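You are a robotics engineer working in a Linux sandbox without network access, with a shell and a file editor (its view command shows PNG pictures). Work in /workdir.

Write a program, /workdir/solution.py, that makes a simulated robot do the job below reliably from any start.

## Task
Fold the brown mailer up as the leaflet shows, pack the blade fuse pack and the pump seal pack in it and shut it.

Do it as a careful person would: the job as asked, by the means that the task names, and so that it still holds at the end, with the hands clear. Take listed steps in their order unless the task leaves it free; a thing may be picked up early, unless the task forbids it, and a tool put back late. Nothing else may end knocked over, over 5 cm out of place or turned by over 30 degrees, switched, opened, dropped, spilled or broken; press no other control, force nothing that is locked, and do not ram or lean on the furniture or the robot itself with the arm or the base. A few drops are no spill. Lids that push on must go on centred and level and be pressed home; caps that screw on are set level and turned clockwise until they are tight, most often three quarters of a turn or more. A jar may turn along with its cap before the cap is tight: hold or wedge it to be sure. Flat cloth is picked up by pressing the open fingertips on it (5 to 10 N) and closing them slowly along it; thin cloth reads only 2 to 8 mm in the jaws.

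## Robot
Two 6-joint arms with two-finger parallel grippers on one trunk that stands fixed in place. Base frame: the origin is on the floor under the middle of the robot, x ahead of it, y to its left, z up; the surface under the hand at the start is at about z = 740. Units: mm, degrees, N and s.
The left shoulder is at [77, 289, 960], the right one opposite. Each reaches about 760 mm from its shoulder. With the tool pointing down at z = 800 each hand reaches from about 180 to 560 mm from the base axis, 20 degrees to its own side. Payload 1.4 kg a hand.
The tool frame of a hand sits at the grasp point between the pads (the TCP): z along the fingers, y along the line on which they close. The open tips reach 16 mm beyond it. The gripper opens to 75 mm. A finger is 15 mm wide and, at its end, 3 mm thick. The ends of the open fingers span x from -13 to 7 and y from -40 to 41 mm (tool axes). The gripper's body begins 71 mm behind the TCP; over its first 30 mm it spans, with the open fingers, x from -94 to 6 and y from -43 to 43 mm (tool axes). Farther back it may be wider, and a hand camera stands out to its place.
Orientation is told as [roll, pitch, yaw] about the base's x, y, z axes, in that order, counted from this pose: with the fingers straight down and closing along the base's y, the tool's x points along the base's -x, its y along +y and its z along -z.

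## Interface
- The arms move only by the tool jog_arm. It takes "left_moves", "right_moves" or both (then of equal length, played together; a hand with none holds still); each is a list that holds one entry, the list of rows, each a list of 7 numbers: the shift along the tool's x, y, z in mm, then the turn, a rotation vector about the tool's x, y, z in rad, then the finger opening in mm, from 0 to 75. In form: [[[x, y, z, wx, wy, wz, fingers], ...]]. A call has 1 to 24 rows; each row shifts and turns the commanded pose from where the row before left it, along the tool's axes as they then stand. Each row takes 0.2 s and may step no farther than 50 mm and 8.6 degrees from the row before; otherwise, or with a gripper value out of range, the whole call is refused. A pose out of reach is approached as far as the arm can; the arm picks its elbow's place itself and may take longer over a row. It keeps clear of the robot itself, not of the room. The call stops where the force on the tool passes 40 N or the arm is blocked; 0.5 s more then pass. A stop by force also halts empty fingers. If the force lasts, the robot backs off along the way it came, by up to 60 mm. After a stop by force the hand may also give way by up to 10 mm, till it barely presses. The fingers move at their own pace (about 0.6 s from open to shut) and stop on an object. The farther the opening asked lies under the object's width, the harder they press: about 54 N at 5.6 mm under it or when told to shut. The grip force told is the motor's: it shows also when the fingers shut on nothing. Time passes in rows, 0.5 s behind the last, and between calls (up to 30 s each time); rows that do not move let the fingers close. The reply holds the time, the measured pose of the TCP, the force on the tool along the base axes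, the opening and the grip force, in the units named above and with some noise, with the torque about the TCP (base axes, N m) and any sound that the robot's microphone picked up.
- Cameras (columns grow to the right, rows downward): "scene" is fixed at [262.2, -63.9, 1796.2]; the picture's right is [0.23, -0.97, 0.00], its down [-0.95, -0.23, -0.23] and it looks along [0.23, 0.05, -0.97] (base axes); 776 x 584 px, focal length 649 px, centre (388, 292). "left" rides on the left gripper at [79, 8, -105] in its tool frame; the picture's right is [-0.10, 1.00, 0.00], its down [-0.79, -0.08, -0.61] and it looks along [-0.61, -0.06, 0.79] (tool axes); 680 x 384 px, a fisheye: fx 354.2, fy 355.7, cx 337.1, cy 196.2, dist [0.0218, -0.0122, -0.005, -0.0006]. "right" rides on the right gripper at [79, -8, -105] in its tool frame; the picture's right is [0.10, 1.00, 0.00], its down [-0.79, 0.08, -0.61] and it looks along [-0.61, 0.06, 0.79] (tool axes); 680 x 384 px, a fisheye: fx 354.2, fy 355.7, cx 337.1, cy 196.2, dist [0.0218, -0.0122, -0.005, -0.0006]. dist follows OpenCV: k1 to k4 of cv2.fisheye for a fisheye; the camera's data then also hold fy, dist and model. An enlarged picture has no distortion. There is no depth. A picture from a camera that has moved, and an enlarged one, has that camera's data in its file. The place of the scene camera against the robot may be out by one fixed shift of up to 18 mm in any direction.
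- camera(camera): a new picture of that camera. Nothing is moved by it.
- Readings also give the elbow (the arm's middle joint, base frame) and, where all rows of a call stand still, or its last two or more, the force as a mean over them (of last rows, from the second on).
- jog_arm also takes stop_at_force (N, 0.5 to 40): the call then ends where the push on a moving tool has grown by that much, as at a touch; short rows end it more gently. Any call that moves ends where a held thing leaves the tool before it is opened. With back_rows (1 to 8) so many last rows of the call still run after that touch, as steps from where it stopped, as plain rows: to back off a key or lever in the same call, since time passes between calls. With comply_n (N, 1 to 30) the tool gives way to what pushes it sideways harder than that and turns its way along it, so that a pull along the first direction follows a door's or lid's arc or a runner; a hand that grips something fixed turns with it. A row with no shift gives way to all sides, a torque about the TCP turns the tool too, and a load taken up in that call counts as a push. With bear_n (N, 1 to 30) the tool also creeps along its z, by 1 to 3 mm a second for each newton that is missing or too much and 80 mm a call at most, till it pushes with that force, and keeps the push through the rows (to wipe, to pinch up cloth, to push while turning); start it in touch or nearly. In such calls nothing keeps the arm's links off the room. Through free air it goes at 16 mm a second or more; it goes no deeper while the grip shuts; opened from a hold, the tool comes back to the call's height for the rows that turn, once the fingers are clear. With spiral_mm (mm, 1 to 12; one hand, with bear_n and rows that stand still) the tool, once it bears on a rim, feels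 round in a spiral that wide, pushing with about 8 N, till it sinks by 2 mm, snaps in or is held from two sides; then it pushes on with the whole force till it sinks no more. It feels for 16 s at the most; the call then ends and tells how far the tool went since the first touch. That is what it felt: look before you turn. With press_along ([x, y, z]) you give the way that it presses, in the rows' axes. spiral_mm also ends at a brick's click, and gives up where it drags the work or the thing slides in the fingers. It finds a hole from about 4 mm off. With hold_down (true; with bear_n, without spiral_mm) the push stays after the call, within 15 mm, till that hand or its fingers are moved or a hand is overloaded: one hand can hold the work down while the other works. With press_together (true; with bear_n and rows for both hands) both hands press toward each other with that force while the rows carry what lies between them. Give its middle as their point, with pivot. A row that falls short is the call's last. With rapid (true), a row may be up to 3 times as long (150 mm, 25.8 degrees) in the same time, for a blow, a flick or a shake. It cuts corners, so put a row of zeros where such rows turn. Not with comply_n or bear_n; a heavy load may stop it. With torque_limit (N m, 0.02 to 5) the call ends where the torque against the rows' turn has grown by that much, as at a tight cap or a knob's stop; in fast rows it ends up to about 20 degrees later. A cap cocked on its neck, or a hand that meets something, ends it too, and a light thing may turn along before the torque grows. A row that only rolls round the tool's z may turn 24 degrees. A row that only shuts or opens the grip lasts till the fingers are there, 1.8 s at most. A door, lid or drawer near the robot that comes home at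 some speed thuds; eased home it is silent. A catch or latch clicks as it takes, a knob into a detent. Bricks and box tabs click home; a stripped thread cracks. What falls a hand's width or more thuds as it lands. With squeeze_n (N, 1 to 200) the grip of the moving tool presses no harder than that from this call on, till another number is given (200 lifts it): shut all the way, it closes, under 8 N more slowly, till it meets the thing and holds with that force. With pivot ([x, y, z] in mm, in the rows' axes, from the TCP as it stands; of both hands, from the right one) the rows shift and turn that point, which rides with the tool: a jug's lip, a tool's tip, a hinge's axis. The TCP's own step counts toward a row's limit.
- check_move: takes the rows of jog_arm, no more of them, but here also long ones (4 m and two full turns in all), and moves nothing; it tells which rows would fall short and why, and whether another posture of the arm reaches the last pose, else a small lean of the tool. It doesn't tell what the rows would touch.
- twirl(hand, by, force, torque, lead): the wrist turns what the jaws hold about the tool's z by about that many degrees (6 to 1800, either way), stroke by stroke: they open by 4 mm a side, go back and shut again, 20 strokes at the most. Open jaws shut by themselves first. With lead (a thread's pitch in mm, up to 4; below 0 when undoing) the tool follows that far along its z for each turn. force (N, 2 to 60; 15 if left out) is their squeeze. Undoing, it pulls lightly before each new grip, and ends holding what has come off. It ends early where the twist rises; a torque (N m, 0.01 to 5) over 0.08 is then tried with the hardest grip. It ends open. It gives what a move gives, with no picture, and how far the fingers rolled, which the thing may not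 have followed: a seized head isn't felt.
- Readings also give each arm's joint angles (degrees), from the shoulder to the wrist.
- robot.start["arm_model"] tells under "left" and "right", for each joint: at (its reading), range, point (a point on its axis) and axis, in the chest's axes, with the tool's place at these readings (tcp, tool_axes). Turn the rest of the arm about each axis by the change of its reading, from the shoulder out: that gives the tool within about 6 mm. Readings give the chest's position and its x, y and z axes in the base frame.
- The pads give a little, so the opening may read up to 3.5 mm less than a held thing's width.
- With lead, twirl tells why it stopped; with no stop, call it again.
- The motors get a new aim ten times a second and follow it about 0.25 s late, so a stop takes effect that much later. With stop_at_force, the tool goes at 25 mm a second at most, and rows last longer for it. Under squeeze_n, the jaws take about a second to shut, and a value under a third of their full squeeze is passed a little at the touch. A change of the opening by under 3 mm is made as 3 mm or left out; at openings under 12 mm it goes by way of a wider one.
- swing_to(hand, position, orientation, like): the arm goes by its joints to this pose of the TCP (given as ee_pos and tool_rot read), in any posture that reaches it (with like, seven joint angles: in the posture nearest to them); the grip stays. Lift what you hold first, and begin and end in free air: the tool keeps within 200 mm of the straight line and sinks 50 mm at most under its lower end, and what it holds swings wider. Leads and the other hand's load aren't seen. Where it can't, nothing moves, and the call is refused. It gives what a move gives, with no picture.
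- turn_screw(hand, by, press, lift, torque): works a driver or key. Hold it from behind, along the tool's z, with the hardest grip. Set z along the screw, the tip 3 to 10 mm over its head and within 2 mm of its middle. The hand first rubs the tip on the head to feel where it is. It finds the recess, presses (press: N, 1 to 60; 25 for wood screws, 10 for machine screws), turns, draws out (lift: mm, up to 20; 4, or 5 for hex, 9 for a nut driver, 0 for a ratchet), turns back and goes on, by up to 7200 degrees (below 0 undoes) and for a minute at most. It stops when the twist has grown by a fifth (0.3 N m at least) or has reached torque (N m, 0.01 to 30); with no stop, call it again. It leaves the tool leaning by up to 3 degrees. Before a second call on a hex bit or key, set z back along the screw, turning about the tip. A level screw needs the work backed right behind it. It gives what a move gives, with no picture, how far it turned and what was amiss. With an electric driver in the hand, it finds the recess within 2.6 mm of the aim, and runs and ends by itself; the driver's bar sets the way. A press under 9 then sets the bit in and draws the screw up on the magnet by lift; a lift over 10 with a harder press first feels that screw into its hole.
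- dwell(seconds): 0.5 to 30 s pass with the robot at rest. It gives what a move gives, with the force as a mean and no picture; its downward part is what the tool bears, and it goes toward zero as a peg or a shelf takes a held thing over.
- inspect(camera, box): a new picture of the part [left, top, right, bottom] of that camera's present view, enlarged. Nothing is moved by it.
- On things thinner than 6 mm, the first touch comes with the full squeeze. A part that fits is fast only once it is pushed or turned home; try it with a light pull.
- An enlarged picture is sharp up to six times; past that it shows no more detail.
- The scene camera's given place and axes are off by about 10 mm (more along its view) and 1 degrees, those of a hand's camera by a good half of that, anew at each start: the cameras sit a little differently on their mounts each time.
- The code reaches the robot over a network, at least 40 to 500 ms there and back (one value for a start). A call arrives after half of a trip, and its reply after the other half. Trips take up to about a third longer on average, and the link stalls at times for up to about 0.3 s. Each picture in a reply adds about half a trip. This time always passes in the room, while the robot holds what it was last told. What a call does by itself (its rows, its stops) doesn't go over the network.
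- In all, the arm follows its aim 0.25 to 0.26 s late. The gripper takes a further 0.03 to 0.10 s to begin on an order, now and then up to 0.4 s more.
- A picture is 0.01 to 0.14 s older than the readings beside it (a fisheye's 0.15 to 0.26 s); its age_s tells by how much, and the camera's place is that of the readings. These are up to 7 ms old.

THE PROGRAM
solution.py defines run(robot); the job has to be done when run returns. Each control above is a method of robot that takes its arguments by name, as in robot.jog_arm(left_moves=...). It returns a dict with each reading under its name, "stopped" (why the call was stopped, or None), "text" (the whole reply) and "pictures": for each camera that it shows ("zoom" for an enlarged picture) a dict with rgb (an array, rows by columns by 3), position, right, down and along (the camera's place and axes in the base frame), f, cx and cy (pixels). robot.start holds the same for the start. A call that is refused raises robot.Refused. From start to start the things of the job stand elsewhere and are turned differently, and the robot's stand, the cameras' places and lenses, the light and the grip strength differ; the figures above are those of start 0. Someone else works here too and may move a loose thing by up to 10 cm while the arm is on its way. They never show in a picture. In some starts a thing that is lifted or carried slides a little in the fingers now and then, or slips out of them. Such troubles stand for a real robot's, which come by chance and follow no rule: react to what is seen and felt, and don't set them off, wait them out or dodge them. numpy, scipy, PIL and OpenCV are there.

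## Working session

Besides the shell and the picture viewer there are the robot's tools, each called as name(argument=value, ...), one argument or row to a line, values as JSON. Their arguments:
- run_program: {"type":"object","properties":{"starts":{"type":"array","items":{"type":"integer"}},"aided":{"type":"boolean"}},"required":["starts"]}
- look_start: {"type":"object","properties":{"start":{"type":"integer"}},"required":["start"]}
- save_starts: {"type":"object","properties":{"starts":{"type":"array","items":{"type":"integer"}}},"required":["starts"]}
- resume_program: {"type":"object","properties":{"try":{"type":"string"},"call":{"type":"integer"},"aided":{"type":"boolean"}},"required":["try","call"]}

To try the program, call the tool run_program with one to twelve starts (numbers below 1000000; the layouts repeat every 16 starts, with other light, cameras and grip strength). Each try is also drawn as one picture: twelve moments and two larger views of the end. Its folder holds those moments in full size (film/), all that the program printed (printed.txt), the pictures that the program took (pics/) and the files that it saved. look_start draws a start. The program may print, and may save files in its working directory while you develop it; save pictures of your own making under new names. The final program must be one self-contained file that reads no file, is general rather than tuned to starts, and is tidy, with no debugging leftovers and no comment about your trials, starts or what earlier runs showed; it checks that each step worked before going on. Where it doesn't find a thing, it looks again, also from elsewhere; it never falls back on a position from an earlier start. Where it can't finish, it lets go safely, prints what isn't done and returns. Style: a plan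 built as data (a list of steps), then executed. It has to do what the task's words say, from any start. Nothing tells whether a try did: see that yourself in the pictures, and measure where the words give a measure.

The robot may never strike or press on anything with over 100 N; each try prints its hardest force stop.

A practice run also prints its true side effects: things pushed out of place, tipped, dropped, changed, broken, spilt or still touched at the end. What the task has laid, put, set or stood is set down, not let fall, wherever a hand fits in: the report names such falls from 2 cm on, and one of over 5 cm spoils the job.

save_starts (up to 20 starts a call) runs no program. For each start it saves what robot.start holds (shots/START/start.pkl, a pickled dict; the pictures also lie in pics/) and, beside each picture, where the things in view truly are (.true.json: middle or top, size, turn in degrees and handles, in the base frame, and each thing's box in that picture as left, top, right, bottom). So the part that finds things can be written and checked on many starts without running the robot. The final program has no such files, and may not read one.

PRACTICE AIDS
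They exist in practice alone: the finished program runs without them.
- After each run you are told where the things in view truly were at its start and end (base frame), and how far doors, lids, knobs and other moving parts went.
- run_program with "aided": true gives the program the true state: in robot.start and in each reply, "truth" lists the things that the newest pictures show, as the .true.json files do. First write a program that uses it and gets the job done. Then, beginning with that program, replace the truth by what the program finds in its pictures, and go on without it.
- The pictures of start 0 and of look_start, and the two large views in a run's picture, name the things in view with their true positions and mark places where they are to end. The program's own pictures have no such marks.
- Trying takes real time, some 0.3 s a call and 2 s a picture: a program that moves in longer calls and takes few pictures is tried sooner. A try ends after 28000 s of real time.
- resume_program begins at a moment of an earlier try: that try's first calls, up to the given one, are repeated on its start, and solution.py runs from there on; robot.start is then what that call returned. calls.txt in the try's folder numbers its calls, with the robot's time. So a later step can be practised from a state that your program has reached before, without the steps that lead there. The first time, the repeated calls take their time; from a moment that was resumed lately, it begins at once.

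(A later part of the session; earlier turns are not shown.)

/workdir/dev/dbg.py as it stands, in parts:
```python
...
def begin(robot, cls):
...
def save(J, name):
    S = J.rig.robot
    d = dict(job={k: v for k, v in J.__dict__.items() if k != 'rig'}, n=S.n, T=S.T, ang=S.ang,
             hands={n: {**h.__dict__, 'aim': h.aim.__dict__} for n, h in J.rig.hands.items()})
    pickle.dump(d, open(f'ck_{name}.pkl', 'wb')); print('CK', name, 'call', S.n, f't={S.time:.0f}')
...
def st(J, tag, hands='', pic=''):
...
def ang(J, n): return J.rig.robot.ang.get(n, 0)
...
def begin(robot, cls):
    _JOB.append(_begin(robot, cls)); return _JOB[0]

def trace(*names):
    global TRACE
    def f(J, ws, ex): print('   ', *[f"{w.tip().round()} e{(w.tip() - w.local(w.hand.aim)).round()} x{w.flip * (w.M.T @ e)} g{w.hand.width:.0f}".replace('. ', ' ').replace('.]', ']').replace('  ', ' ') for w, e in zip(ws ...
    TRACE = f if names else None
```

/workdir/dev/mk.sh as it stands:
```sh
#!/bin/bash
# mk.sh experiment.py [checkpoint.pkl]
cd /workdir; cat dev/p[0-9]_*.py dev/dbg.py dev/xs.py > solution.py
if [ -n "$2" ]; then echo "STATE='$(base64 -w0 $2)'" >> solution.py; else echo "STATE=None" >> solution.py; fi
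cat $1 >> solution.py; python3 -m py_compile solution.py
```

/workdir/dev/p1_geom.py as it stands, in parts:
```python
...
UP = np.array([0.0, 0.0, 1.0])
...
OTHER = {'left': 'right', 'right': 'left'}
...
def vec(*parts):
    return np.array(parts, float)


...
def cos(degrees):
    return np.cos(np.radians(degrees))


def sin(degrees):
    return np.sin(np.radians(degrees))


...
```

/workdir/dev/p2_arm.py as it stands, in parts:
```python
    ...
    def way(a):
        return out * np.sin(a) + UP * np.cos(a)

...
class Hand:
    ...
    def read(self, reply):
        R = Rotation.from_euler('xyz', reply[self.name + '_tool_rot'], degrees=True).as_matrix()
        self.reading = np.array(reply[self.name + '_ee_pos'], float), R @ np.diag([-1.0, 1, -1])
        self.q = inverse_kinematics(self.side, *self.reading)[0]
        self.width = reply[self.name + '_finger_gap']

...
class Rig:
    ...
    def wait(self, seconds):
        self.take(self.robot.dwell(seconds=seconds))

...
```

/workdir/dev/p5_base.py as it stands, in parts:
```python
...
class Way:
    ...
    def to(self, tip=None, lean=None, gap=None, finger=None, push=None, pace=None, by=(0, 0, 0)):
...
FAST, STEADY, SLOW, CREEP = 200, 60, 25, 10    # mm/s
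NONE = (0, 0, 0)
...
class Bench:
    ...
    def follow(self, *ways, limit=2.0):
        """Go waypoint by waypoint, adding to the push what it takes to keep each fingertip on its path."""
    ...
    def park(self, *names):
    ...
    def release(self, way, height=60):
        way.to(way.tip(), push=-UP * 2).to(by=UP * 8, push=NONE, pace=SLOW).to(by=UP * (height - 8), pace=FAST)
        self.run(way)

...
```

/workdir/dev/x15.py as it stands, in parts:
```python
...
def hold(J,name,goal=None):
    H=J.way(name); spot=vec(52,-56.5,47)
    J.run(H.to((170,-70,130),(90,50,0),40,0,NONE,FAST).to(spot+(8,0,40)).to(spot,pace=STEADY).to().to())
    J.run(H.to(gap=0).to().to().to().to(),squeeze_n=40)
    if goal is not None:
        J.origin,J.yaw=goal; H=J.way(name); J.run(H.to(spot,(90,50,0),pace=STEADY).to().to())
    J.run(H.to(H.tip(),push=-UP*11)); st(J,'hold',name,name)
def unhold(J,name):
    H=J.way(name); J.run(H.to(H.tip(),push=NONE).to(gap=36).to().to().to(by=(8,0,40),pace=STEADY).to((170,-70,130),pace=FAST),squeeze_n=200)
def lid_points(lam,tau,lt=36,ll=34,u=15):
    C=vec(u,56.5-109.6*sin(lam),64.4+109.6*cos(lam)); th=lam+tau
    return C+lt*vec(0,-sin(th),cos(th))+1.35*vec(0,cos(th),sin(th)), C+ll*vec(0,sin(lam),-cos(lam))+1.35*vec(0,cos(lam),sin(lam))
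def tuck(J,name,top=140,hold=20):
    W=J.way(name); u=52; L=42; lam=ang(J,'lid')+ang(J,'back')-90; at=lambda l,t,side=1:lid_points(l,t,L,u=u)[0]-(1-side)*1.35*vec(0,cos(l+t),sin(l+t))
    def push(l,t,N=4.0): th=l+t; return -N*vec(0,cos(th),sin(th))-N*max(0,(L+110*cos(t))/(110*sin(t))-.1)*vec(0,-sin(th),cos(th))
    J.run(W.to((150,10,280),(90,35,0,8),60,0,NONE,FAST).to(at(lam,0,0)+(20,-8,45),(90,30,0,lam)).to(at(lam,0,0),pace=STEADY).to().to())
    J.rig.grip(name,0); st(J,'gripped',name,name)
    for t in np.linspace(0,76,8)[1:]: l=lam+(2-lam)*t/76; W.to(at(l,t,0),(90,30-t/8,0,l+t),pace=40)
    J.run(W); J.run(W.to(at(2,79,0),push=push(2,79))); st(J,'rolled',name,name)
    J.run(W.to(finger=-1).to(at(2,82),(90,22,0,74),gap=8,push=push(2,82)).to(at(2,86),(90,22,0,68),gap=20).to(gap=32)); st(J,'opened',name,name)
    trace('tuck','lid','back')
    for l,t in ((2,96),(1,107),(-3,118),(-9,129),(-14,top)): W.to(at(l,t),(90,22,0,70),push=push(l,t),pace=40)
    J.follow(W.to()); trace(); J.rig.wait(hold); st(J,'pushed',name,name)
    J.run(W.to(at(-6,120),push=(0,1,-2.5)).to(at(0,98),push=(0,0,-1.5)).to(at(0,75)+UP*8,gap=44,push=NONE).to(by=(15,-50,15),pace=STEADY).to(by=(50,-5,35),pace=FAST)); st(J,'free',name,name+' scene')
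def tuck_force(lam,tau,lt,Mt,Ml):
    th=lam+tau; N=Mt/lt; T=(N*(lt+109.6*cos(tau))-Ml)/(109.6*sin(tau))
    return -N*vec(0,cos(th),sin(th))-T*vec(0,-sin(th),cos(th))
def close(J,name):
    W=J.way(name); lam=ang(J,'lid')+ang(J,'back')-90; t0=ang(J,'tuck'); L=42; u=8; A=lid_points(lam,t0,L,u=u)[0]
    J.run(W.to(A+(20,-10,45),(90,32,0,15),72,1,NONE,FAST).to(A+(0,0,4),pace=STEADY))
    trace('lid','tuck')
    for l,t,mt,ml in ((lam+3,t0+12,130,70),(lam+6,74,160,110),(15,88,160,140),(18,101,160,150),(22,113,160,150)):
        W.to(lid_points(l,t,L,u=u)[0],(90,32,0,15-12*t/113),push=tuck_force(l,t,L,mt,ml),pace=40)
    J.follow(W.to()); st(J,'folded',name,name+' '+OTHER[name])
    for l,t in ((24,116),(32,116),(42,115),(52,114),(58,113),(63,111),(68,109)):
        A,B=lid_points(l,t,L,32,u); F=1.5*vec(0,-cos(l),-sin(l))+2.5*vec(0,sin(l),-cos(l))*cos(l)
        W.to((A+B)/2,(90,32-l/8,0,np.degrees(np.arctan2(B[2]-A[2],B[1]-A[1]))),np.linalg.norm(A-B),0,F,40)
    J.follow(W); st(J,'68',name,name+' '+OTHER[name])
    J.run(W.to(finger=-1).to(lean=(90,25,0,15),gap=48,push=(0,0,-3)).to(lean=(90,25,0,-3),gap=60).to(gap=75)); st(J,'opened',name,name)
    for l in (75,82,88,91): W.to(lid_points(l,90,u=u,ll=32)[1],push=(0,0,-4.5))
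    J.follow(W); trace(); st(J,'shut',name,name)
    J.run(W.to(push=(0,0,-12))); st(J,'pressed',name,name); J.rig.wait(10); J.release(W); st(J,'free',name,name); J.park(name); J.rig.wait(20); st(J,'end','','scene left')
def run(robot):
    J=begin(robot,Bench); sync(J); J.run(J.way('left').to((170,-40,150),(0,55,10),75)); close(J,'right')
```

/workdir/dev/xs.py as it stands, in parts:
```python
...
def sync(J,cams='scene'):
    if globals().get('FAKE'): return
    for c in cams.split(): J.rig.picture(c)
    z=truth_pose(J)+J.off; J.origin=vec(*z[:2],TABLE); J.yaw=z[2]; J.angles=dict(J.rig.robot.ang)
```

View /workdir/runs/058_start14/film.png

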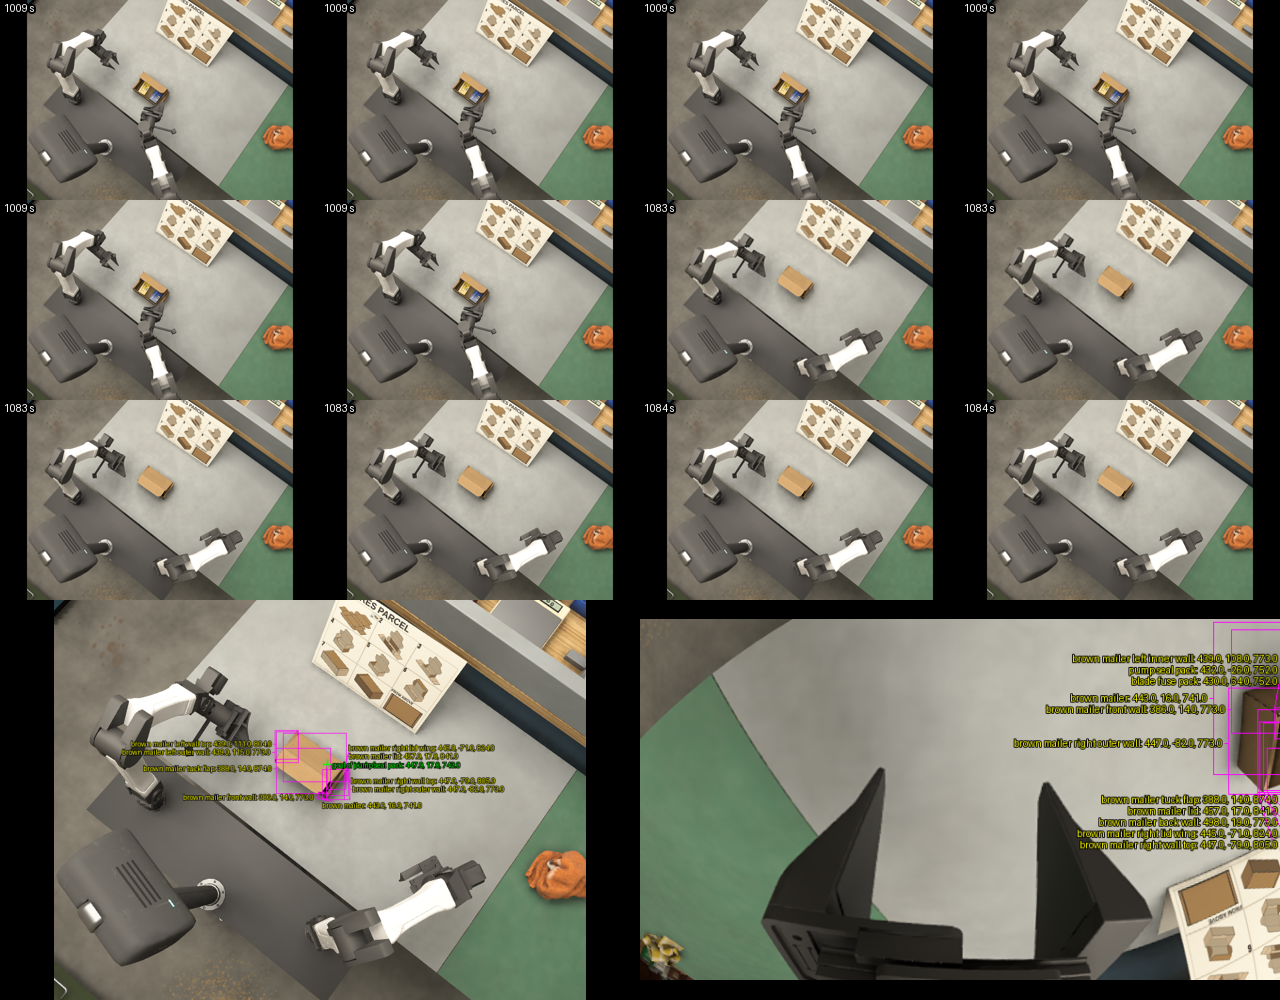

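```bash
cd /workdir; python3 - <<'E'
s=open('dev/x15.py').read()
a=s.index('def tuck(J'); b=s.index('def tuck_force'); c=s.index('def close')
new=s[:a]+s[b:c]+'''
def tuck2(J,name,hold=20,top=150):
    W=J.way(name); u=52; lam=ang(J,'lid')+ang(J,'back')-90; t0=ang(J,'tuck'); over=72; t=lambda th:vec(0,-sin(th),cos(th))
    at=lambda l,k:lid_points(l,k,55,u=u)[0]-13*t(max(l+k,over))
    J.run(W.to((150,-60,260),(90,30,0,55),36,-1,NONE,FAST).to(at(lam,t0)+(15,-35,22),(90,22,0,over)).to(at(lam,t0)+(0,0,6),pace=STEADY))
    trace('lid','back','tuck')
    for l,k,mt,ml in ((lam+2,t0+5,100,60),(13,59,160,150),(14,71,160,170),(14,85,160,170),(12,100,160,130),(6,113,160,30),(0,126,160,-70),(-6,138,165,-140),(-11,top,170,-190)):
        W.to(at(l,k),push=tuck_force(l,k,55 if l+k<over else 42,mt,ml),pace=40)
    J.follow(W.to()); trace(); st(J,'pushed',name,name+' scene'); J.rig.wait(hold)
    J.run(W.to(at(-5,125),push=(0,1,-1.5)).to(at(2,100),push=(0,0,-.5)).to(at(4,85)+UP*8,gap=44,push=NONE).to(by=(15,-50,10),pace=STEADY).to(by=(50,-5,35),pace=FAST)); st(J,'free',name,name+' scene')
def run(robot):
    J=begin(robot,Bench); sync(J); hold(J,'left'); sync(J); tuck2(J,'right'); unhold(J,'left'); J.run(J.way('right').to((150,0,230),(90,32,0,10),72,pace=FAST)); sync(J,'left scene'); st(J,'end'); save(J,'T2')
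'''
open('dev/x16.py','w').write(new)
E
dev/mk.sh dev/x16.py runs/055_start14/ck_T.pkl; python3 dev/fake.py 14 | grep -E '!!|Error|Trace'
```

```text
(no output)
```

resume_program(
  try="055_start14",
  call=478,
  aided=true,
)

```text
start 14: the program ran to its end; ended at 1065 s after 27 calls; force stops 0; side effects: none; picture: runs/059_start14/film.png
truly, at the start (base frame, mm): brown mailer middle [311.0, -129.0, 741.0], turned -95.0 degrees; blade fuse pack middle [353.0, 301.0, 749.0], turned 80.0 degrees; brown mailer inside top [315.0, -129.0, 743.0], turned -95.0 degrees; pump seal pack middle [346.0, -446.0, 749.0], turned -57.0 degrees; brown mailer right wall top middle [297.0, -293.0, 741.0], turned to 0.0 degrees (shut 90.0, open 0.0); brown mailer right outer wall middle [300.0, -258.0, 741.0], turned to -0.0 degrees (shut 90.0, open 0.0); brown mailer right inner wall middle [295.0, -327.0, 741.0], turned to 0.0 degrees (shut 90.0, open 0.0); brown mailer right front ear middle [215.0, -241.0, 741.0], turned to -0.0 degrees (shut 90.0, open 0.0); brown mailer right back ear middle [387.0, -255.0, 741.0], turned to 0.0 degrees (shut 90.0, open 0.0); brown mailer front wall middle [224.0, -121.0, 741.0], turned to 0.0 degrees (shut 90.0, open 0.0); brown mailer back wall middle [399.0, -136.0, 741.0], turned to -0.0 degrees (shut 90.0, open 0.0); brown mailer right lid wing middle [476.0, -253.0, 741.0], turned to 0.0 degrees (shut 90.0, open 0.0); brown mailer lid middle [485.0, -143.0, 741.0], turned to -0.0 degrees (shut 90.0, open 0.0); brown mailer left front ear middle [235.0, -2.0, 741.0], turned to -0.0 degrees (shut 90.0, open 0.0); brown mailer left outer wall middle [322.0, 1.0, 741.0], turned to -0.0 degrees (shut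 90.0, open 0.0); brown mailer left back ear middle [407.0, -16.0, 741.0], turned to 0.0 degrees (shut 90.0, open 0.0)
truly, at the end (base frame, mm): brown mailer middle [381.0, 6.0, 741.0], turned -89.0 degrees; blade fuse pack middle [373.0, 54.0, 752.0], turned 6.0 degrees; brown mailer inside top [385.0, 7.0, 743.0], turned -89.0 degrees; pump seal pack middle [373.0, -35.0, 752.0], turned 1.0 degrees; brown mailer left wall top middle [379.0, 102.0, 804.0], turned to 93.7 degrees (shut 90.0, open 0.0); brown mailer left lid wing middle [411.0, 92.0, 859.0], turned to 95.7 degrees (shut 90.0, open 0.0); brown mailer left front ear middle [347.0, 101.0, 772.0], turned to 89.5 degrees (shut 90.0, open 0.0); brown mailer right lid wing middle [415.0, -80.0, 859.0], turned to 90.3 degrees (shut 90.0, open 0.0); brown mailer left outer wall middle [379.0, 105.0, 773.0], turned to 89.6 degrees (shut 90.0, open 0.0); brown mailer left inner wall middle [379.0, 98.0, 773.0], turned to 85.6 degrees (shut 90.0, open 0.0); brown mailer tuck flap middle [407.0, 7.0, 914.0], turned to 89.6 degrees (shut 90.0, open 0.0); brown mailer right wall top middle [383.0, -89.0, 805.0], turned to 89.8 degrees (shut 90.0, open 0.0); brown mailer right outer wall middle [383.0, -92.0, 773.0], turned to 89.6 degrees (shut 90.0, open 0.0); brown mailer front wall middle [324.0, 5.0, 773.0], turned to 89.9 degrees (shut 90.0, open 0.0); brown mailer right inner wall middle [383.0, -85.0, 774.0], turned to 89.6 degrees (shut 90.0, open 0.0); brown mailer lid middle [436.0, 8.0, 859.0], turned to 1.6 degrees (shut 90.0, open 0.0)
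truly, parts that move: brown mailer right wall top turns from 90 (shut) to 0 (open) degrees: 0 at the start, 0 to 89.8 on the way, 89.8 at the end; brown mailer right outer wall turns from 90 (shut) to 0 (open) degrees: -0 at the start, -0 to 89.6 on the way, 89.6 at the end; brown mailer right inner wall turns from 90 (shut) to 0 (open) degrees: 0 at the start, 0 to 89.6 on the way, 89.6 at the end; brown mailer right front ear turns from 90 (shut) to 0 (open) degrees: -0 at the start, -0 to -0 on the way, -0 at the end; brown mailer right back ear turns from 90 (shut) to 0 (open) degrees: 0 at the start, 0 to 89.5 on the way, 89.5 at the end; brown mailer front wall turns from 90 (shut) to 0 (open) degrees: 0 at the start, 0 to 90.1 on the way, 89.9 at the end; brown mailer back wall turns from 90 (shut) to 0 (open) degrees: -0 at the start, -0 to 90.7 on the way, 89.7 at the end; brown mailer right lid wing turns from 90 (shut) to 0 (open) degrees: 0 at the start, 0 to 90.3 on the way, 90.3 at the end
#483 hold | F=90 B=90 lid=7 tk=47 wL=96 oL=90 tL=94 iL=86 wR=90 oR=90 tR=90 iR=90 | M 381 6 -89 | l[ 52.4 -56.7  46.5] e[ 2.2 -1.5 -2.3] f[ 0.2  0.2 -9.1] g3
    [ 52  0 185] e[ 0 -3 -11] x[-0  0.3 1 ] g36 | 10 90 62
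    [ 52 -9 177] e[ 0 -2 -8] x[-0.1 0.4 1.7] g36 | 13 90 67
    [ 52 -10 177] e[0 2 1] x[-0.1 0.3 1.6] g36 | 13 90 66
    [ 52 -10 176] e[-0 2 11] x[-0.1 0.1 0.6] g37 | 13 91 67
    [ 52 -3 164] e[-0 3 6] x[-0 -0.2 0 ] g37 | 10 90 92
    [ 52  9 155] e[0 1 1] x[-0.1 -0.3 -0.1] g37 | 7 89 111
    [ 52 23 152] e[0 1 2] x[-0.1 -0.4 -0.2] g37 | 3 88 124
    [ 52 36 147] e[0 0 0] x[-0.1 -0.4 -0.2] g36 | -0 87 138
    [ 52 51 143] e[0 2 2] x[-0.1 -0.7 -0.4] g36 | -7 87 148
    [ 53 49 143] e[1 0 2] x[-0.2 -0.7 -0.5] g37 | -6 87 148
#497 pushed | B=87 lid=-6 tk=148 eFL=90 | M 381 6 -89 | r[ 52.8  48.9 143. ] e[0.8 0.  1.8] f[-0.5  2.8 -3.8] g37
#501 free | B=90 lid=2 tk=90 | M 381 6 -89 | r[117.1 -46.9 241.6] e[ 0.1  1.2 12.8] f[-0.3  1.2 -2.9] g44
#505 end | eBR=90 | M 381 6 -89 |
CK T2 call 505 t=1064
```

```bash
cd /workdir; python3 - <<'E'
s=open('dev/x16.py').read()
new=s[:s.index('def run(')]+'''
def close(J,name):
    W=J.way(name); lam=ang(J,'lid')+ang(J,'back')-90; t0=ang(J,'tuck'); L=40; u=8; A=lid_points(lam,t0,L,u=u)[0]
    J.run(W.to(A+(20,-5,45),(90,32,0,0),72,1,NONE,FAST).to(A+(0,0,4),(90,32,0,-10),pace=STEADY))
    trace('lid','tuck')
    for l,t,g,o,f in ((lam+5,t0+5,66,-12,(0,0,-1.8)),(17,t0+8,60,-12,(0,.2,-2.3)),(25,t0+7,56,-8,(0,.3,-2.1)),(32,t0+7,53,-4,(0,.3,-2))):
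        W.to(lid_points(l,t,L,u=u)[0],(90,32,0,o),g,push=f,pace=40)
    J.follow(W); st(J,'tilted',name,name+' '+OTHER[name])
    for l,t in ((34,106),(36,116),(44,116),(52,115),(58,114),(63,112),(68,110)):
        A,B=lid_points(l,t,L,32,u); F=vec(0,0,-170/(109.6*sin(l)+10))
        W.to((A+B)/2,(90,32-l/8,0,np.degrees(np.arctan2(B[2]-A[2],B[1]-A[1]))),np.linalg.norm(A-B),0,F,40)
    J.follow(W); st(J,'68',name,name+' '+OTHER[name])
    J.run(W.to(finger=-1).to(lean=(90,25,0,15),gap=48,push=(0,0,-3)).to(lean=(90,25,0,-3),gap=60).to(gap=75)); st(J,'opened',name,name)
    for l in (75,82,88,91): W.to(lid_points(l,90,u=u,ll=32)[1],push=(0,0,-4.5))
    J.follow(W); trace(); st(J,'shut',name,name)
    J.run(W.to(push=(0,0,-12))); st(J,'pressed',name,name); J.rig.wait(10); J.release(W); st(J,'free',name,name); J.park(name); J.rig.wait(20); st(J,'end','','scene left')
def run(robot):
    J=begin(robot,Bench); sync(J); J.run(J.way('left').to((170,-40,150),(0,55,10),75)); close(J,'right')
'''
open('dev/x17.py','w').write(new)
E
dev/mk.sh dev/x17.py runs/059_start14/ck_T2.pkl; python3 dev/fake.py 14 | grep -E '!!|Error|Trace'
```

```text
(no output)
```

resume_program(
  try="059_start14",
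  call=505,
  aided=true,
)

```text
start 14: the program ran to its end; ended at 1135 s after 33 calls; force stops 0; side effects: none; picture: runs/060_start14/film.png
truly, at the start (base frame, mm): brown mailer middle [311.0, -129.0, 741.0], turned -95.0 degrees; blade fuse pack middle [353.0, 301.0, 749.0], turned 80.0 degrees; brown mailer inside top [315.0, -129.0, 743.0], turned -95.0 degrees; pump seal pack middle [346.0, -446.0, 749.0], turned -57.0 degrees; brown mailer right wall top middle [297.0, -293.0, 741.0], turned to 0.0 degrees (shut 90.0, open 0.0); brown mailer right outer wall middle [300.0, -258.0, 741.0], turned to -0.0 degrees (shut 90.0, open 0.0); brown mailer right inner wall middle [295.0, -327.0, 741.0], turned to 0.0 degrees (shut 90.0, open 0.0); brown mailer right front ear middle [215.0, -241.0, 741.0], turned to -0.0 degrees (shut 90.0, open 0.0); brown mailer right back ear middle [387.0, -255.0, 741.0], turned to 0.0 degrees (shut 90.0, open 0.0); brown mailer front wall middle [224.0, -121.0, 741.0], turned to 0.0 degrees (shut 90.0, open 0.0); brown mailer back wall middle [399.0, -136.0, 741.0], turned to -0.0 degrees (shut 90.0, open 0.0); brown mailer right lid wing middle [476.0, -253.0, 741.0], turned to 0.0 degrees (shut 90.0, open 0.0); brown mailer lid middle [485.0, -143.0, 741.0], turned to -0.0 degrees (shut 90.0, open 0.0); brown mailer left front ear middle [235.0, -2.0, 741.0], turned to -0.0 degrees (shut 90.0, open 0.0); brown mailer left outer wall middle [322.0, 1.0, 741.0], turned to -0.0 degrees (shut 90.0, open 0.0); brown mailer left back ear middle [407.0, -16.0, 741.0], turned to 0.0 degrees (shut 90.0, open 0.0)
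truly, at the end (base frame, mm): brown mailer middle [334.0, 9.0, 741.0], turned -86.0 degrees; blade fuse pack middle [325.0, 57.0, 752.0], turned 9.0 degrees; brown mailer inside top [338.0, 9.0, 743.0], turned -86.0 degrees; pump seal pack middle [329.0, -34.0, 752.0], turned 4.0 degrees; brown mailer left lid wing middle [350.0, 95.0, 853.0], turned to 95.7 degrees (shut 90.0, open 0.0); brown mailer left wall top middle [327.0, 104.0, 804.0], turned to 93.6 degrees (shut 90.0, open 0.0); brown mailer left outer wall middle [327.0, 107.0, 773.0], turned to 89.6 degrees (shut 90.0, open 0.0); brown mailer left inner wall middle [327.0, 100.0, 773.0], turned to 85.7 degrees (shut 90.0, open 0.0); brown mailer tuck flap middle [339.0, 9.0, 911.0], turned to 78.8 degrees (shut 90.0, open 0.0); brown mailer lid middle [379.0, 12.0, 858.0], turned to 13.2 degrees (shut 90.0, open 0.0); brown mailer back wall middle [391.0, 13.0, 773.0], turned to 89.6 degrees (shut 90.0, open 0.0); brown mailer front wall middle [278.0, 5.0, 773.0], turned to 89.9 degrees (shut 90.0, open 0.0); brown mailer right lid wing middle [362.0, -76.0, 853.0], turned to 90.3 degrees (shut 90.0, open 0.0); brown mailer right wall top middle [341.0, -86.0, 805.0], turned to 89.6 degrees (shut 90.0, open 0.0); brown mailer right inner wall middle [341.0, -82.0, 774.0], turned to 89.7 degrees (shut 90.0, open 0.0); brown mailer right outer wall middle [341.0, -89.0, 773.0], turned to 89.6 degrees (shut 90.0, open 0.0)
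truly, parts that move: brown mailer right wall top turns from 90 (shut) to 0 (open) degrees: 0 at the start, 0 to 89.8 on the way, 89.6 at the end; brown mailer right outer wall turns from 90 (shut) to 0 (open) degrees: -0 at the start, -0 to 89.6 on the way, 89.6 at the end; brown mailer right inner wall turns from 90 (shut) to 0 (open) degrees: 0 at the start, 0 to 89.7 on the way, 89.7 at the end; brown mailer right front ear turns from 90 (shut) to 0 (open) degrees: -0 at the start, -0 to 89.5 on the way, 89.5 at the end; brown mailer right back ear turns from 90 (shut) to 0 (open) degrees: 0 at the start, 0 to 89.5 on the way, 89.5 at the end; brown mailer front wall turns from 90 (shut) to 0 (open) degrees: 0 at the start, 0 to 90.1 on the way, 89.9 at the end; brown mailer back wall turns from 90 (shut) to 0 (open) degrees: -0 at the start, -0 to 91.2 on the way, 89.6 at the end; brown mailer right lid wing turns from 90 (shut) to 0 (open) degrees: 0 at the start, 0 to 90.3 on the way, 90.3 at the end
    [ 11  4 161] e[ 3 -1 -6] x[-0.2 0.1 0.5] g66 | 4 108
    [ 10 -7 149] e[ 2 6 -5] x[-0.5 -0.4 1 ] g61 | -3 107
    [ 9 -24 142] e[ 1 1 -2] x[-0.5 -0.5 1.2] g55 | -4 114
    [ 8 -30 136] e[-0 4 2] x[-0.5 -0.8 1 ] g52 | -3 119
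#514 tilted | F=90 B=90 lid=-3 tk=119 wL=96 oL=90 tL=94 iL=86 eBR=90 wR=90 oR=90 tR=90 iR=90 | M 341 9 -89 | r[  7.7 -30.  135.7] e[-0.3  3.6  2.2] f[-0.8 -0.6 -1.1] g52
    [ 7 -10 128] e[-1 -1 0] x[ 0.1 0.1 -0 ] g48 | 2 127
  >>#516 stopped in row 2 (right hand): the held thing left the tool; the commanded pose is now the measured one
    [ 13 -16 116] e[ 5 -8 -7] x[-0.3 0.8 0.6] g40 | 7 140
    [ 12 -18 113] e[ 4 -2 -1] x[-0.7 1.1 0.7] g40 | 13 143
    [ 8 -18 110] e[0 4 6] x[-0.7 0.7 0.1] g40 | 18 147
    [ 6 -24 97] e[-2 2 2] x[-0.5 0.5 -0.1] g40 | 26 143
    [ 6 -30 88] e[-2 -1 0] x[-0.3 0.6 -0.1] g40 | 33 138
    [ 6 -30 83] e[-2 1 3] x[-0.1 0.5 -0.4] g40 | 38 138
#525 68 | lid=38 tk=138 eFR=90 | M 333 12 -87 | r[  5.7 -29.9  82.8] e[-2.3  1.5  2.7] f[-0.7  1.  -1.8] g40
#527 opened | lid=3 tk=92 | M 333 10 -86 | r[  4.5   8.6 106.6] e[-3.5 23.6 11.9] f[-0.8 -2.7 -4.5] g75
    [ 4  9 105] e[-4 28 19] x[ 0.2 -1.6 -1.1] g75 | 7 92
#529 shut | lid=8 | M 333 10 -86 tilt4 | r[  3.9   9.4 104.8] e[-4.1 27.5 19. ] f[ -2.5  -1.1 -10.1] g75
#531 pressed |  | M 334 10 -86 tilt4 | r[  5.3   8.2 102.2] e[-2.7 26.3 16.4] f[ -2.5  -0.8 -16.3] g75
#534 free | lid=11 tk=79 | M 334 9 -86 | r[  2.6  11.9 166.7] e[-2.8  4.3  4.7] f[ 0.3 -0.4 -0.6] g75
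#538 end | lid=13 | M 334 9 -86 |
```

```bash
cd /workdir; python3 - <<'E'
s=open('dev/x16.py').read()
new=s[:s.index('def run(')]+'''
def tilt(J,name):
    W=J.way(name); lam=ang(J,'lid')+ang(J,'back')-90; t0=ang(J,'tuck')+4; u=8; A=lid_points(lam,t0,14,u=u)[0]
    J.run(W.to(A+(20,-5,45),(90,32,0,0),24,1,NONE,FAST).to(A+(0,0,5),(90,32,0,-12),pace=STEADY).to(A,push=(0,0,-3),pace=SLOW))
    trace('lid','tuck')
    for l,f in ((lam+4,(0,-.4,-6.5)),(lam+10,(0,.2,-6)),(20,(0,.3,-4.5)),(30,(0,.2,-3))):
        W.to(lid_points(l,t0,14,u=u)[0],push=f,pace=40)
    for l in (40,50,59,68): W.to(lid_points(l,t0,u=u,ll=17)[1],finger=-1,push=(0,0,-180/(93*sin(l))))
    J.follow(W); trace(); st(J,'tilted',name,name); J.rig.wait(10)
    J.run(W.to(lid_points(50,t0,u=u,ll=17)[1],push=NONE).to(lid_points(30,t0,u=u,ll=17)[1]+(0,6,8)).to(by=(15,0,35),gap=72,pace=FAST)); sync(J,name+' '+OTHER[name]+' scene'); st(J,'free')
def close(J,name):
    W=J.way(name); lam=ang(J,'lid')+ang(J,'back')-90; t0=ang(J,'tuck'); L=40; u=8
    def fork(l,t,more=0,up=0,F=NONE):
        A,B=lid_points(l,t,L,34,u); W.to((A+B)/2+UP*up,(90,32-l/8,0,np.degrees(np.arctan2(B[2]-A[2],B[1]-A[1]))),np.linalg.norm(A-B)+more,0,F,40)
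    fork(lam,t0,16,40); fork(lam,t0,16); J.run(W)
    trace('lid','tuck')
    for l,t in ((lam+3,t0+4),(lam+6,104),(lam+9,116),(52,116),(58,115),(63,113),(68,110)): fork(l,t,F=vec(0,0,-170/(109.6*sin(l)+10)))
    J.follow(W); st(J,'68',name,name+' '+OTHER[name])
    J.run(W.to(finger=-1).to(lean=(90,25,0,15),gap=48,push=(0,0,-3)).to(lean=(90,25,0,-3),gap=60).to(gap=75)); st(J,'opened',name,name)
    for l in (75,82,88,91): W.to(lid_points(l,90,u=u,ll=32)[1],push=(0,0,-4.5))
    J.follow(W); trace(); st(J,'shut',name,name)
    J.run(W.to(push=(0,0,-12))); st(J,'pressed',name,name); J.rig.wait(10); J.release(W); st(J,'free',name,name); J.park(name); J.rig.wait(20); st(J,'end','','scene left')
def run(robot):
    J=begin(robot,Bench); sync(J); J.run(J.way('left').to((170,-40,150),(0,55,10),75)); tilt(J,'right'); save(J,'L'); close(J,'right')
'''
open('dev/x17.py','w').write(new)
E
dev/mk.sh dev/x17.py runs/059_start14/ck_T2.pkl; python3 dev/fake.py 14 | grep -E '!!|Error|Trace'
```

```text
  !! close:861 right ik -28  wp0 q=[ 27.3  70.6  13.8 116.   44.4 -60.2]
  !! close:864 right ik -20  wp0 q=[ 28.4  72.9  13.8 107.6  46.8 -58. ]
```

resume_program(
  try="059_start14",
  call=505,
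  aided=true,
)

```text
start 14: the program ran to its end; ended at 1163 s after 45 calls; force stops 0; side effects: none; picture: runs/061_start14/film.png
truly, at the start (base frame, mm): brown mailer middle [311.0, -129.0, 741.0], turned -95.0 degrees; blade fuse pack middle [353.0, 301.0, 749.0], turned 80.0 degrees; brown mailer inside top [315.0, -129.0, 743.0], turned -95.0 degrees; pump seal pack middle [346.0, -446.0, 749.0], turned -57.0 degrees; brown mailer right wall top middle [297.0, -293.0, 741.0], turned to 0.0 degrees (shut 90.0, open 0.0); brown mailer right outer wall middle [300.0, -258.0, 741.0], turned to -0.0 degrees (shut 90.0, open 0.0); brown mailer right inner wall middle [295.0, -327.0, 741.0], turned to 0.0 degrees (shut 90.0, open 0.0); brown mailer right front ear middle [215.0, -241.0, 741.0], turned to -0.0 degrees (shut 90.0, open 0.0); brown mailer right back ear middle [387.0, -255.0, 741.0], turned to 0.0 degrees (shut 90.0, open 0.0); brown mailer front wall middle [224.0, -121.0, 741.0], turned to 0.0 degrees (shut 90.0, open 0.0); brown mailer back wall middle [399.0, -136.0, 741.0], turned to -0.0 degrees (shut 90.0, open 0.0); brown mailer right lid wing middle [476.0, -253.0, 741.0], turned to 0.0 degrees (shut 90.0, open 0.0); brown mailer lid middle [485.0, -143.0, 741.0], turned to -0.0 degrees (shut 90.0, open 0.0); brown mailer left front ear middle [235.0, -2.0, 741.0], turned to -0.0 degrees (shut 90.0, open 0.0); brown mailer left outer wall middle [322.0, 1.0, 741.0], turned to -0.0 degrees (shut 90.0, open 0.0); brown mailer left back ear middle [407.0, -16.0, 741.0], turned to 0.0 degrees (shut 90.0, open 0.0)
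truly, at the end (base frame, mm): brown mailer left wall top middle [377.0, 100.0, 804.0], turned to 93.7 degrees (shut 90.0, open 0.0); brown mailer left outer wall middle [377.0, 103.0, 773.0], turned to 89.6 degrees (shut 90.0, open 0.0); brown mailer left lid wing middle [378.0, 89.0, 779.0], turned to 95.7 degrees (shut 90.0, open 0.0); brown mailer left inner wall middle [377.0, 96.0, 773.0], turned to 85.7 degrees (shut 90.0, open 0.0); brown mailer lid middle [374.0, 5.0, 802.0], turned to 90.9 degrees (shut 90.0, open 0.0); brown mailer front wall middle [317.0, 7.0, 773.0], turned to 89.2 degrees (shut 90.0, open 0.0); brown mailer tuck flap middle [321.0, 7.0, 772.0], turned to 89.8 degrees (shut 90.0, open 0.0); brown mailer back wall middle [430.0, 3.0, 773.0], turned to 91.2 degrees (shut 90.0, open 0.0); brown mailer right wall top middle [371.0, -90.0, 805.0], turned to 89.7 degrees (shut 90.0, open 0.0); brown mailer right lid wing middle [372.0, -82.0, 779.0], turned to 90.3 degrees (shut 90.0, open 0.0); brown mailer right inner wall middle [371.0, -87.0, 774.0], turned to 89.6 degrees (shut 90.0, open 0.0); brown mailer right outer wall middle [371.0, -94.0, 773.0], turned to 89.6 degrees (shut 90.0, open 0.0)
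truly, parts that move: brown mailer right wall top turns from 90 (shut) to 0 (open) degrees: 0 at the start, 0 to 89.8 on the way, 89.7 at the end; brown mailer right outer wall turns from 90 (shut) to 0 (open) degrees: -0 at the start, -0 to 89.6 on the way, 89.6 at the end; brown mailer right inner wall turns from 90 (shut) to 0 (open) degrees: 0 at the start, 0 to 89.6 on the way, 89.6 at the end; brown mailer right front ear turns from 90 (shut) to 0 (open) degrees: -0 at the start, -0 to 89.5 on the way, 89.5 at the end; brown mailer right back ear turns from 90 (shut) to 0 (open) degrees: 0 at the start, 0 to 89.5 on the way, 89.5 at the end; brown mailer front wall turns from 90 (shut) to 0 (open) degrees: 0 at the start, 0 to 90.1 on the way, 89.2 at the end; brown mailer back wall turns from 90 (shut) to 0 (open) degrees: -0 at the start, -0 to 91.2 on the way, 91.2 at the end; brown mailer right lid wing turns from 90 (shut) to 0 (open) degrees: 0 at the start, 0 to 90.3 on the way, 90.3 at the end
    [ 11 26 167] e[ 3 -6 -6] x[-0.2 0.5 0.5] g24 | 5 115
    [ 11 23 162] e[ 3 2 -8] x[-0.5 0.4 1.2] g24 | 7 124
    [ 10 17 160] e[ 2 11 -3] x[-0.7 -0.6 1.5] g24 | 10 124
    [ 7  0 158] e[-1 11 5] x[-0.6 -1.6 1 ] g24 | 15 122
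    [ 7 -4 141] e[-1 -2 5] x[-0.5 -1.4 0.6] g24 | 34 111
  >>#514 stopped in row 3 (right hand): the held thing left the tool; the commanded pose is now the measured one
    [ 8 -20 126] e[-0 -7 1] x[-0.4 -0.9 0.5] g24 | 49 101
    [ 8 -29 114] e[-0 -7 1] x[-0.4 -0.3 0.4] g24 | 59 95
    [ 8 -35 101] e[ 0 -6 0] x[-0.5 0.3 0.4] g24 | 69 90
#519 tilted | F=90 B=91 lid=69 tk=89 eFL=90 wL=96 tL=94 iL=86 eBR=90 wR=90 oR=90 tR=90 iR=90 | M 371 9 -88 | r[  8.1 -35.2 100.7] e[ 0.1 -6.3  0.3] f[-0.4  0.6 -1.9] g24
#524 free | lid=34 oL=90 | M 378 10 -87 |
CK L call 524 t=1099
    [ 13 -23 120] e[ 5 -8 -6] x[-0.4 0.7 0.6] g53 | 47 91
    [ 9 -18 117] e[ 1 -4 -3] x[-0.6 1.1 0.8] g48 | 49 98
    [ 7 -15 114] e[-1 -1 0] x[-0.5 1.2 0.8] g42 | 51 104
    [ 7 -21 104] e[-1 -0 1] x[-0.4 1.2 0.7] g42 | 57 103
    [ 6 -22 99] e[-2 3 5] x[-0.2 1  0.2] g42 | 59 104
    [ 5 -26 89] e[-3 2 2] x[0.1 0.8 0.1] g42 | 66 105
    [ 6 -28 82] e[-2 3 3] x[ 0.3 0.5 -0.1] g44 | 69 104
#534 68 | lid=69 tk=104 eFR=90 | M 392 13 -88 | r[  5.8 -27.6  82.3] e[-2.2  2.9  2.5] f[ 0.6 -0.4 -0.4] g44
#536 opened |  | M 385 11 -89 | r[ 6.9  0.5 94.6] e[-1.1 13.6  0.7] f[ 0.2 -2.4 -1.1] g75
    [ 11 -18 79] e[ 3 0 -7] x[-0.3 -0  0.6] g75 | 80 98
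    [ 11 -19 73] e[ 3 2 -4] x[-0.6 -0.2 0.9] g75 | 85 94
    [ 11 -19 66] e[ 3 2 -2] x[-0.9 -0.4 1.1] g75 | 91 90
    [ 11 -19 66] e[3 2 1] x[-1.2 -0.6 1 ] g75 | 91 90
#541 shut | lid=91 tk=90 | M 374 5 -92 | r[ 11.1 -18.7  65.9] e[3.1 2.4 1.5] f[-1.9 -0.4 -4.6] g75
#543 pressed |  | M 374 5 -92 | r[ 12.7 -20.7  63.4] e[ 4.7  0.4 -1. ] f[ -0.9   0.2 -12.6] g75
#546 free |  | M 374 5 -92 | r[  8.7 -13.9 130.5] e[-4.1  6.7  7.2] f[-0.1 -0.3 -1.8] g75
#550 end |  | M 374 5 -92 |
```

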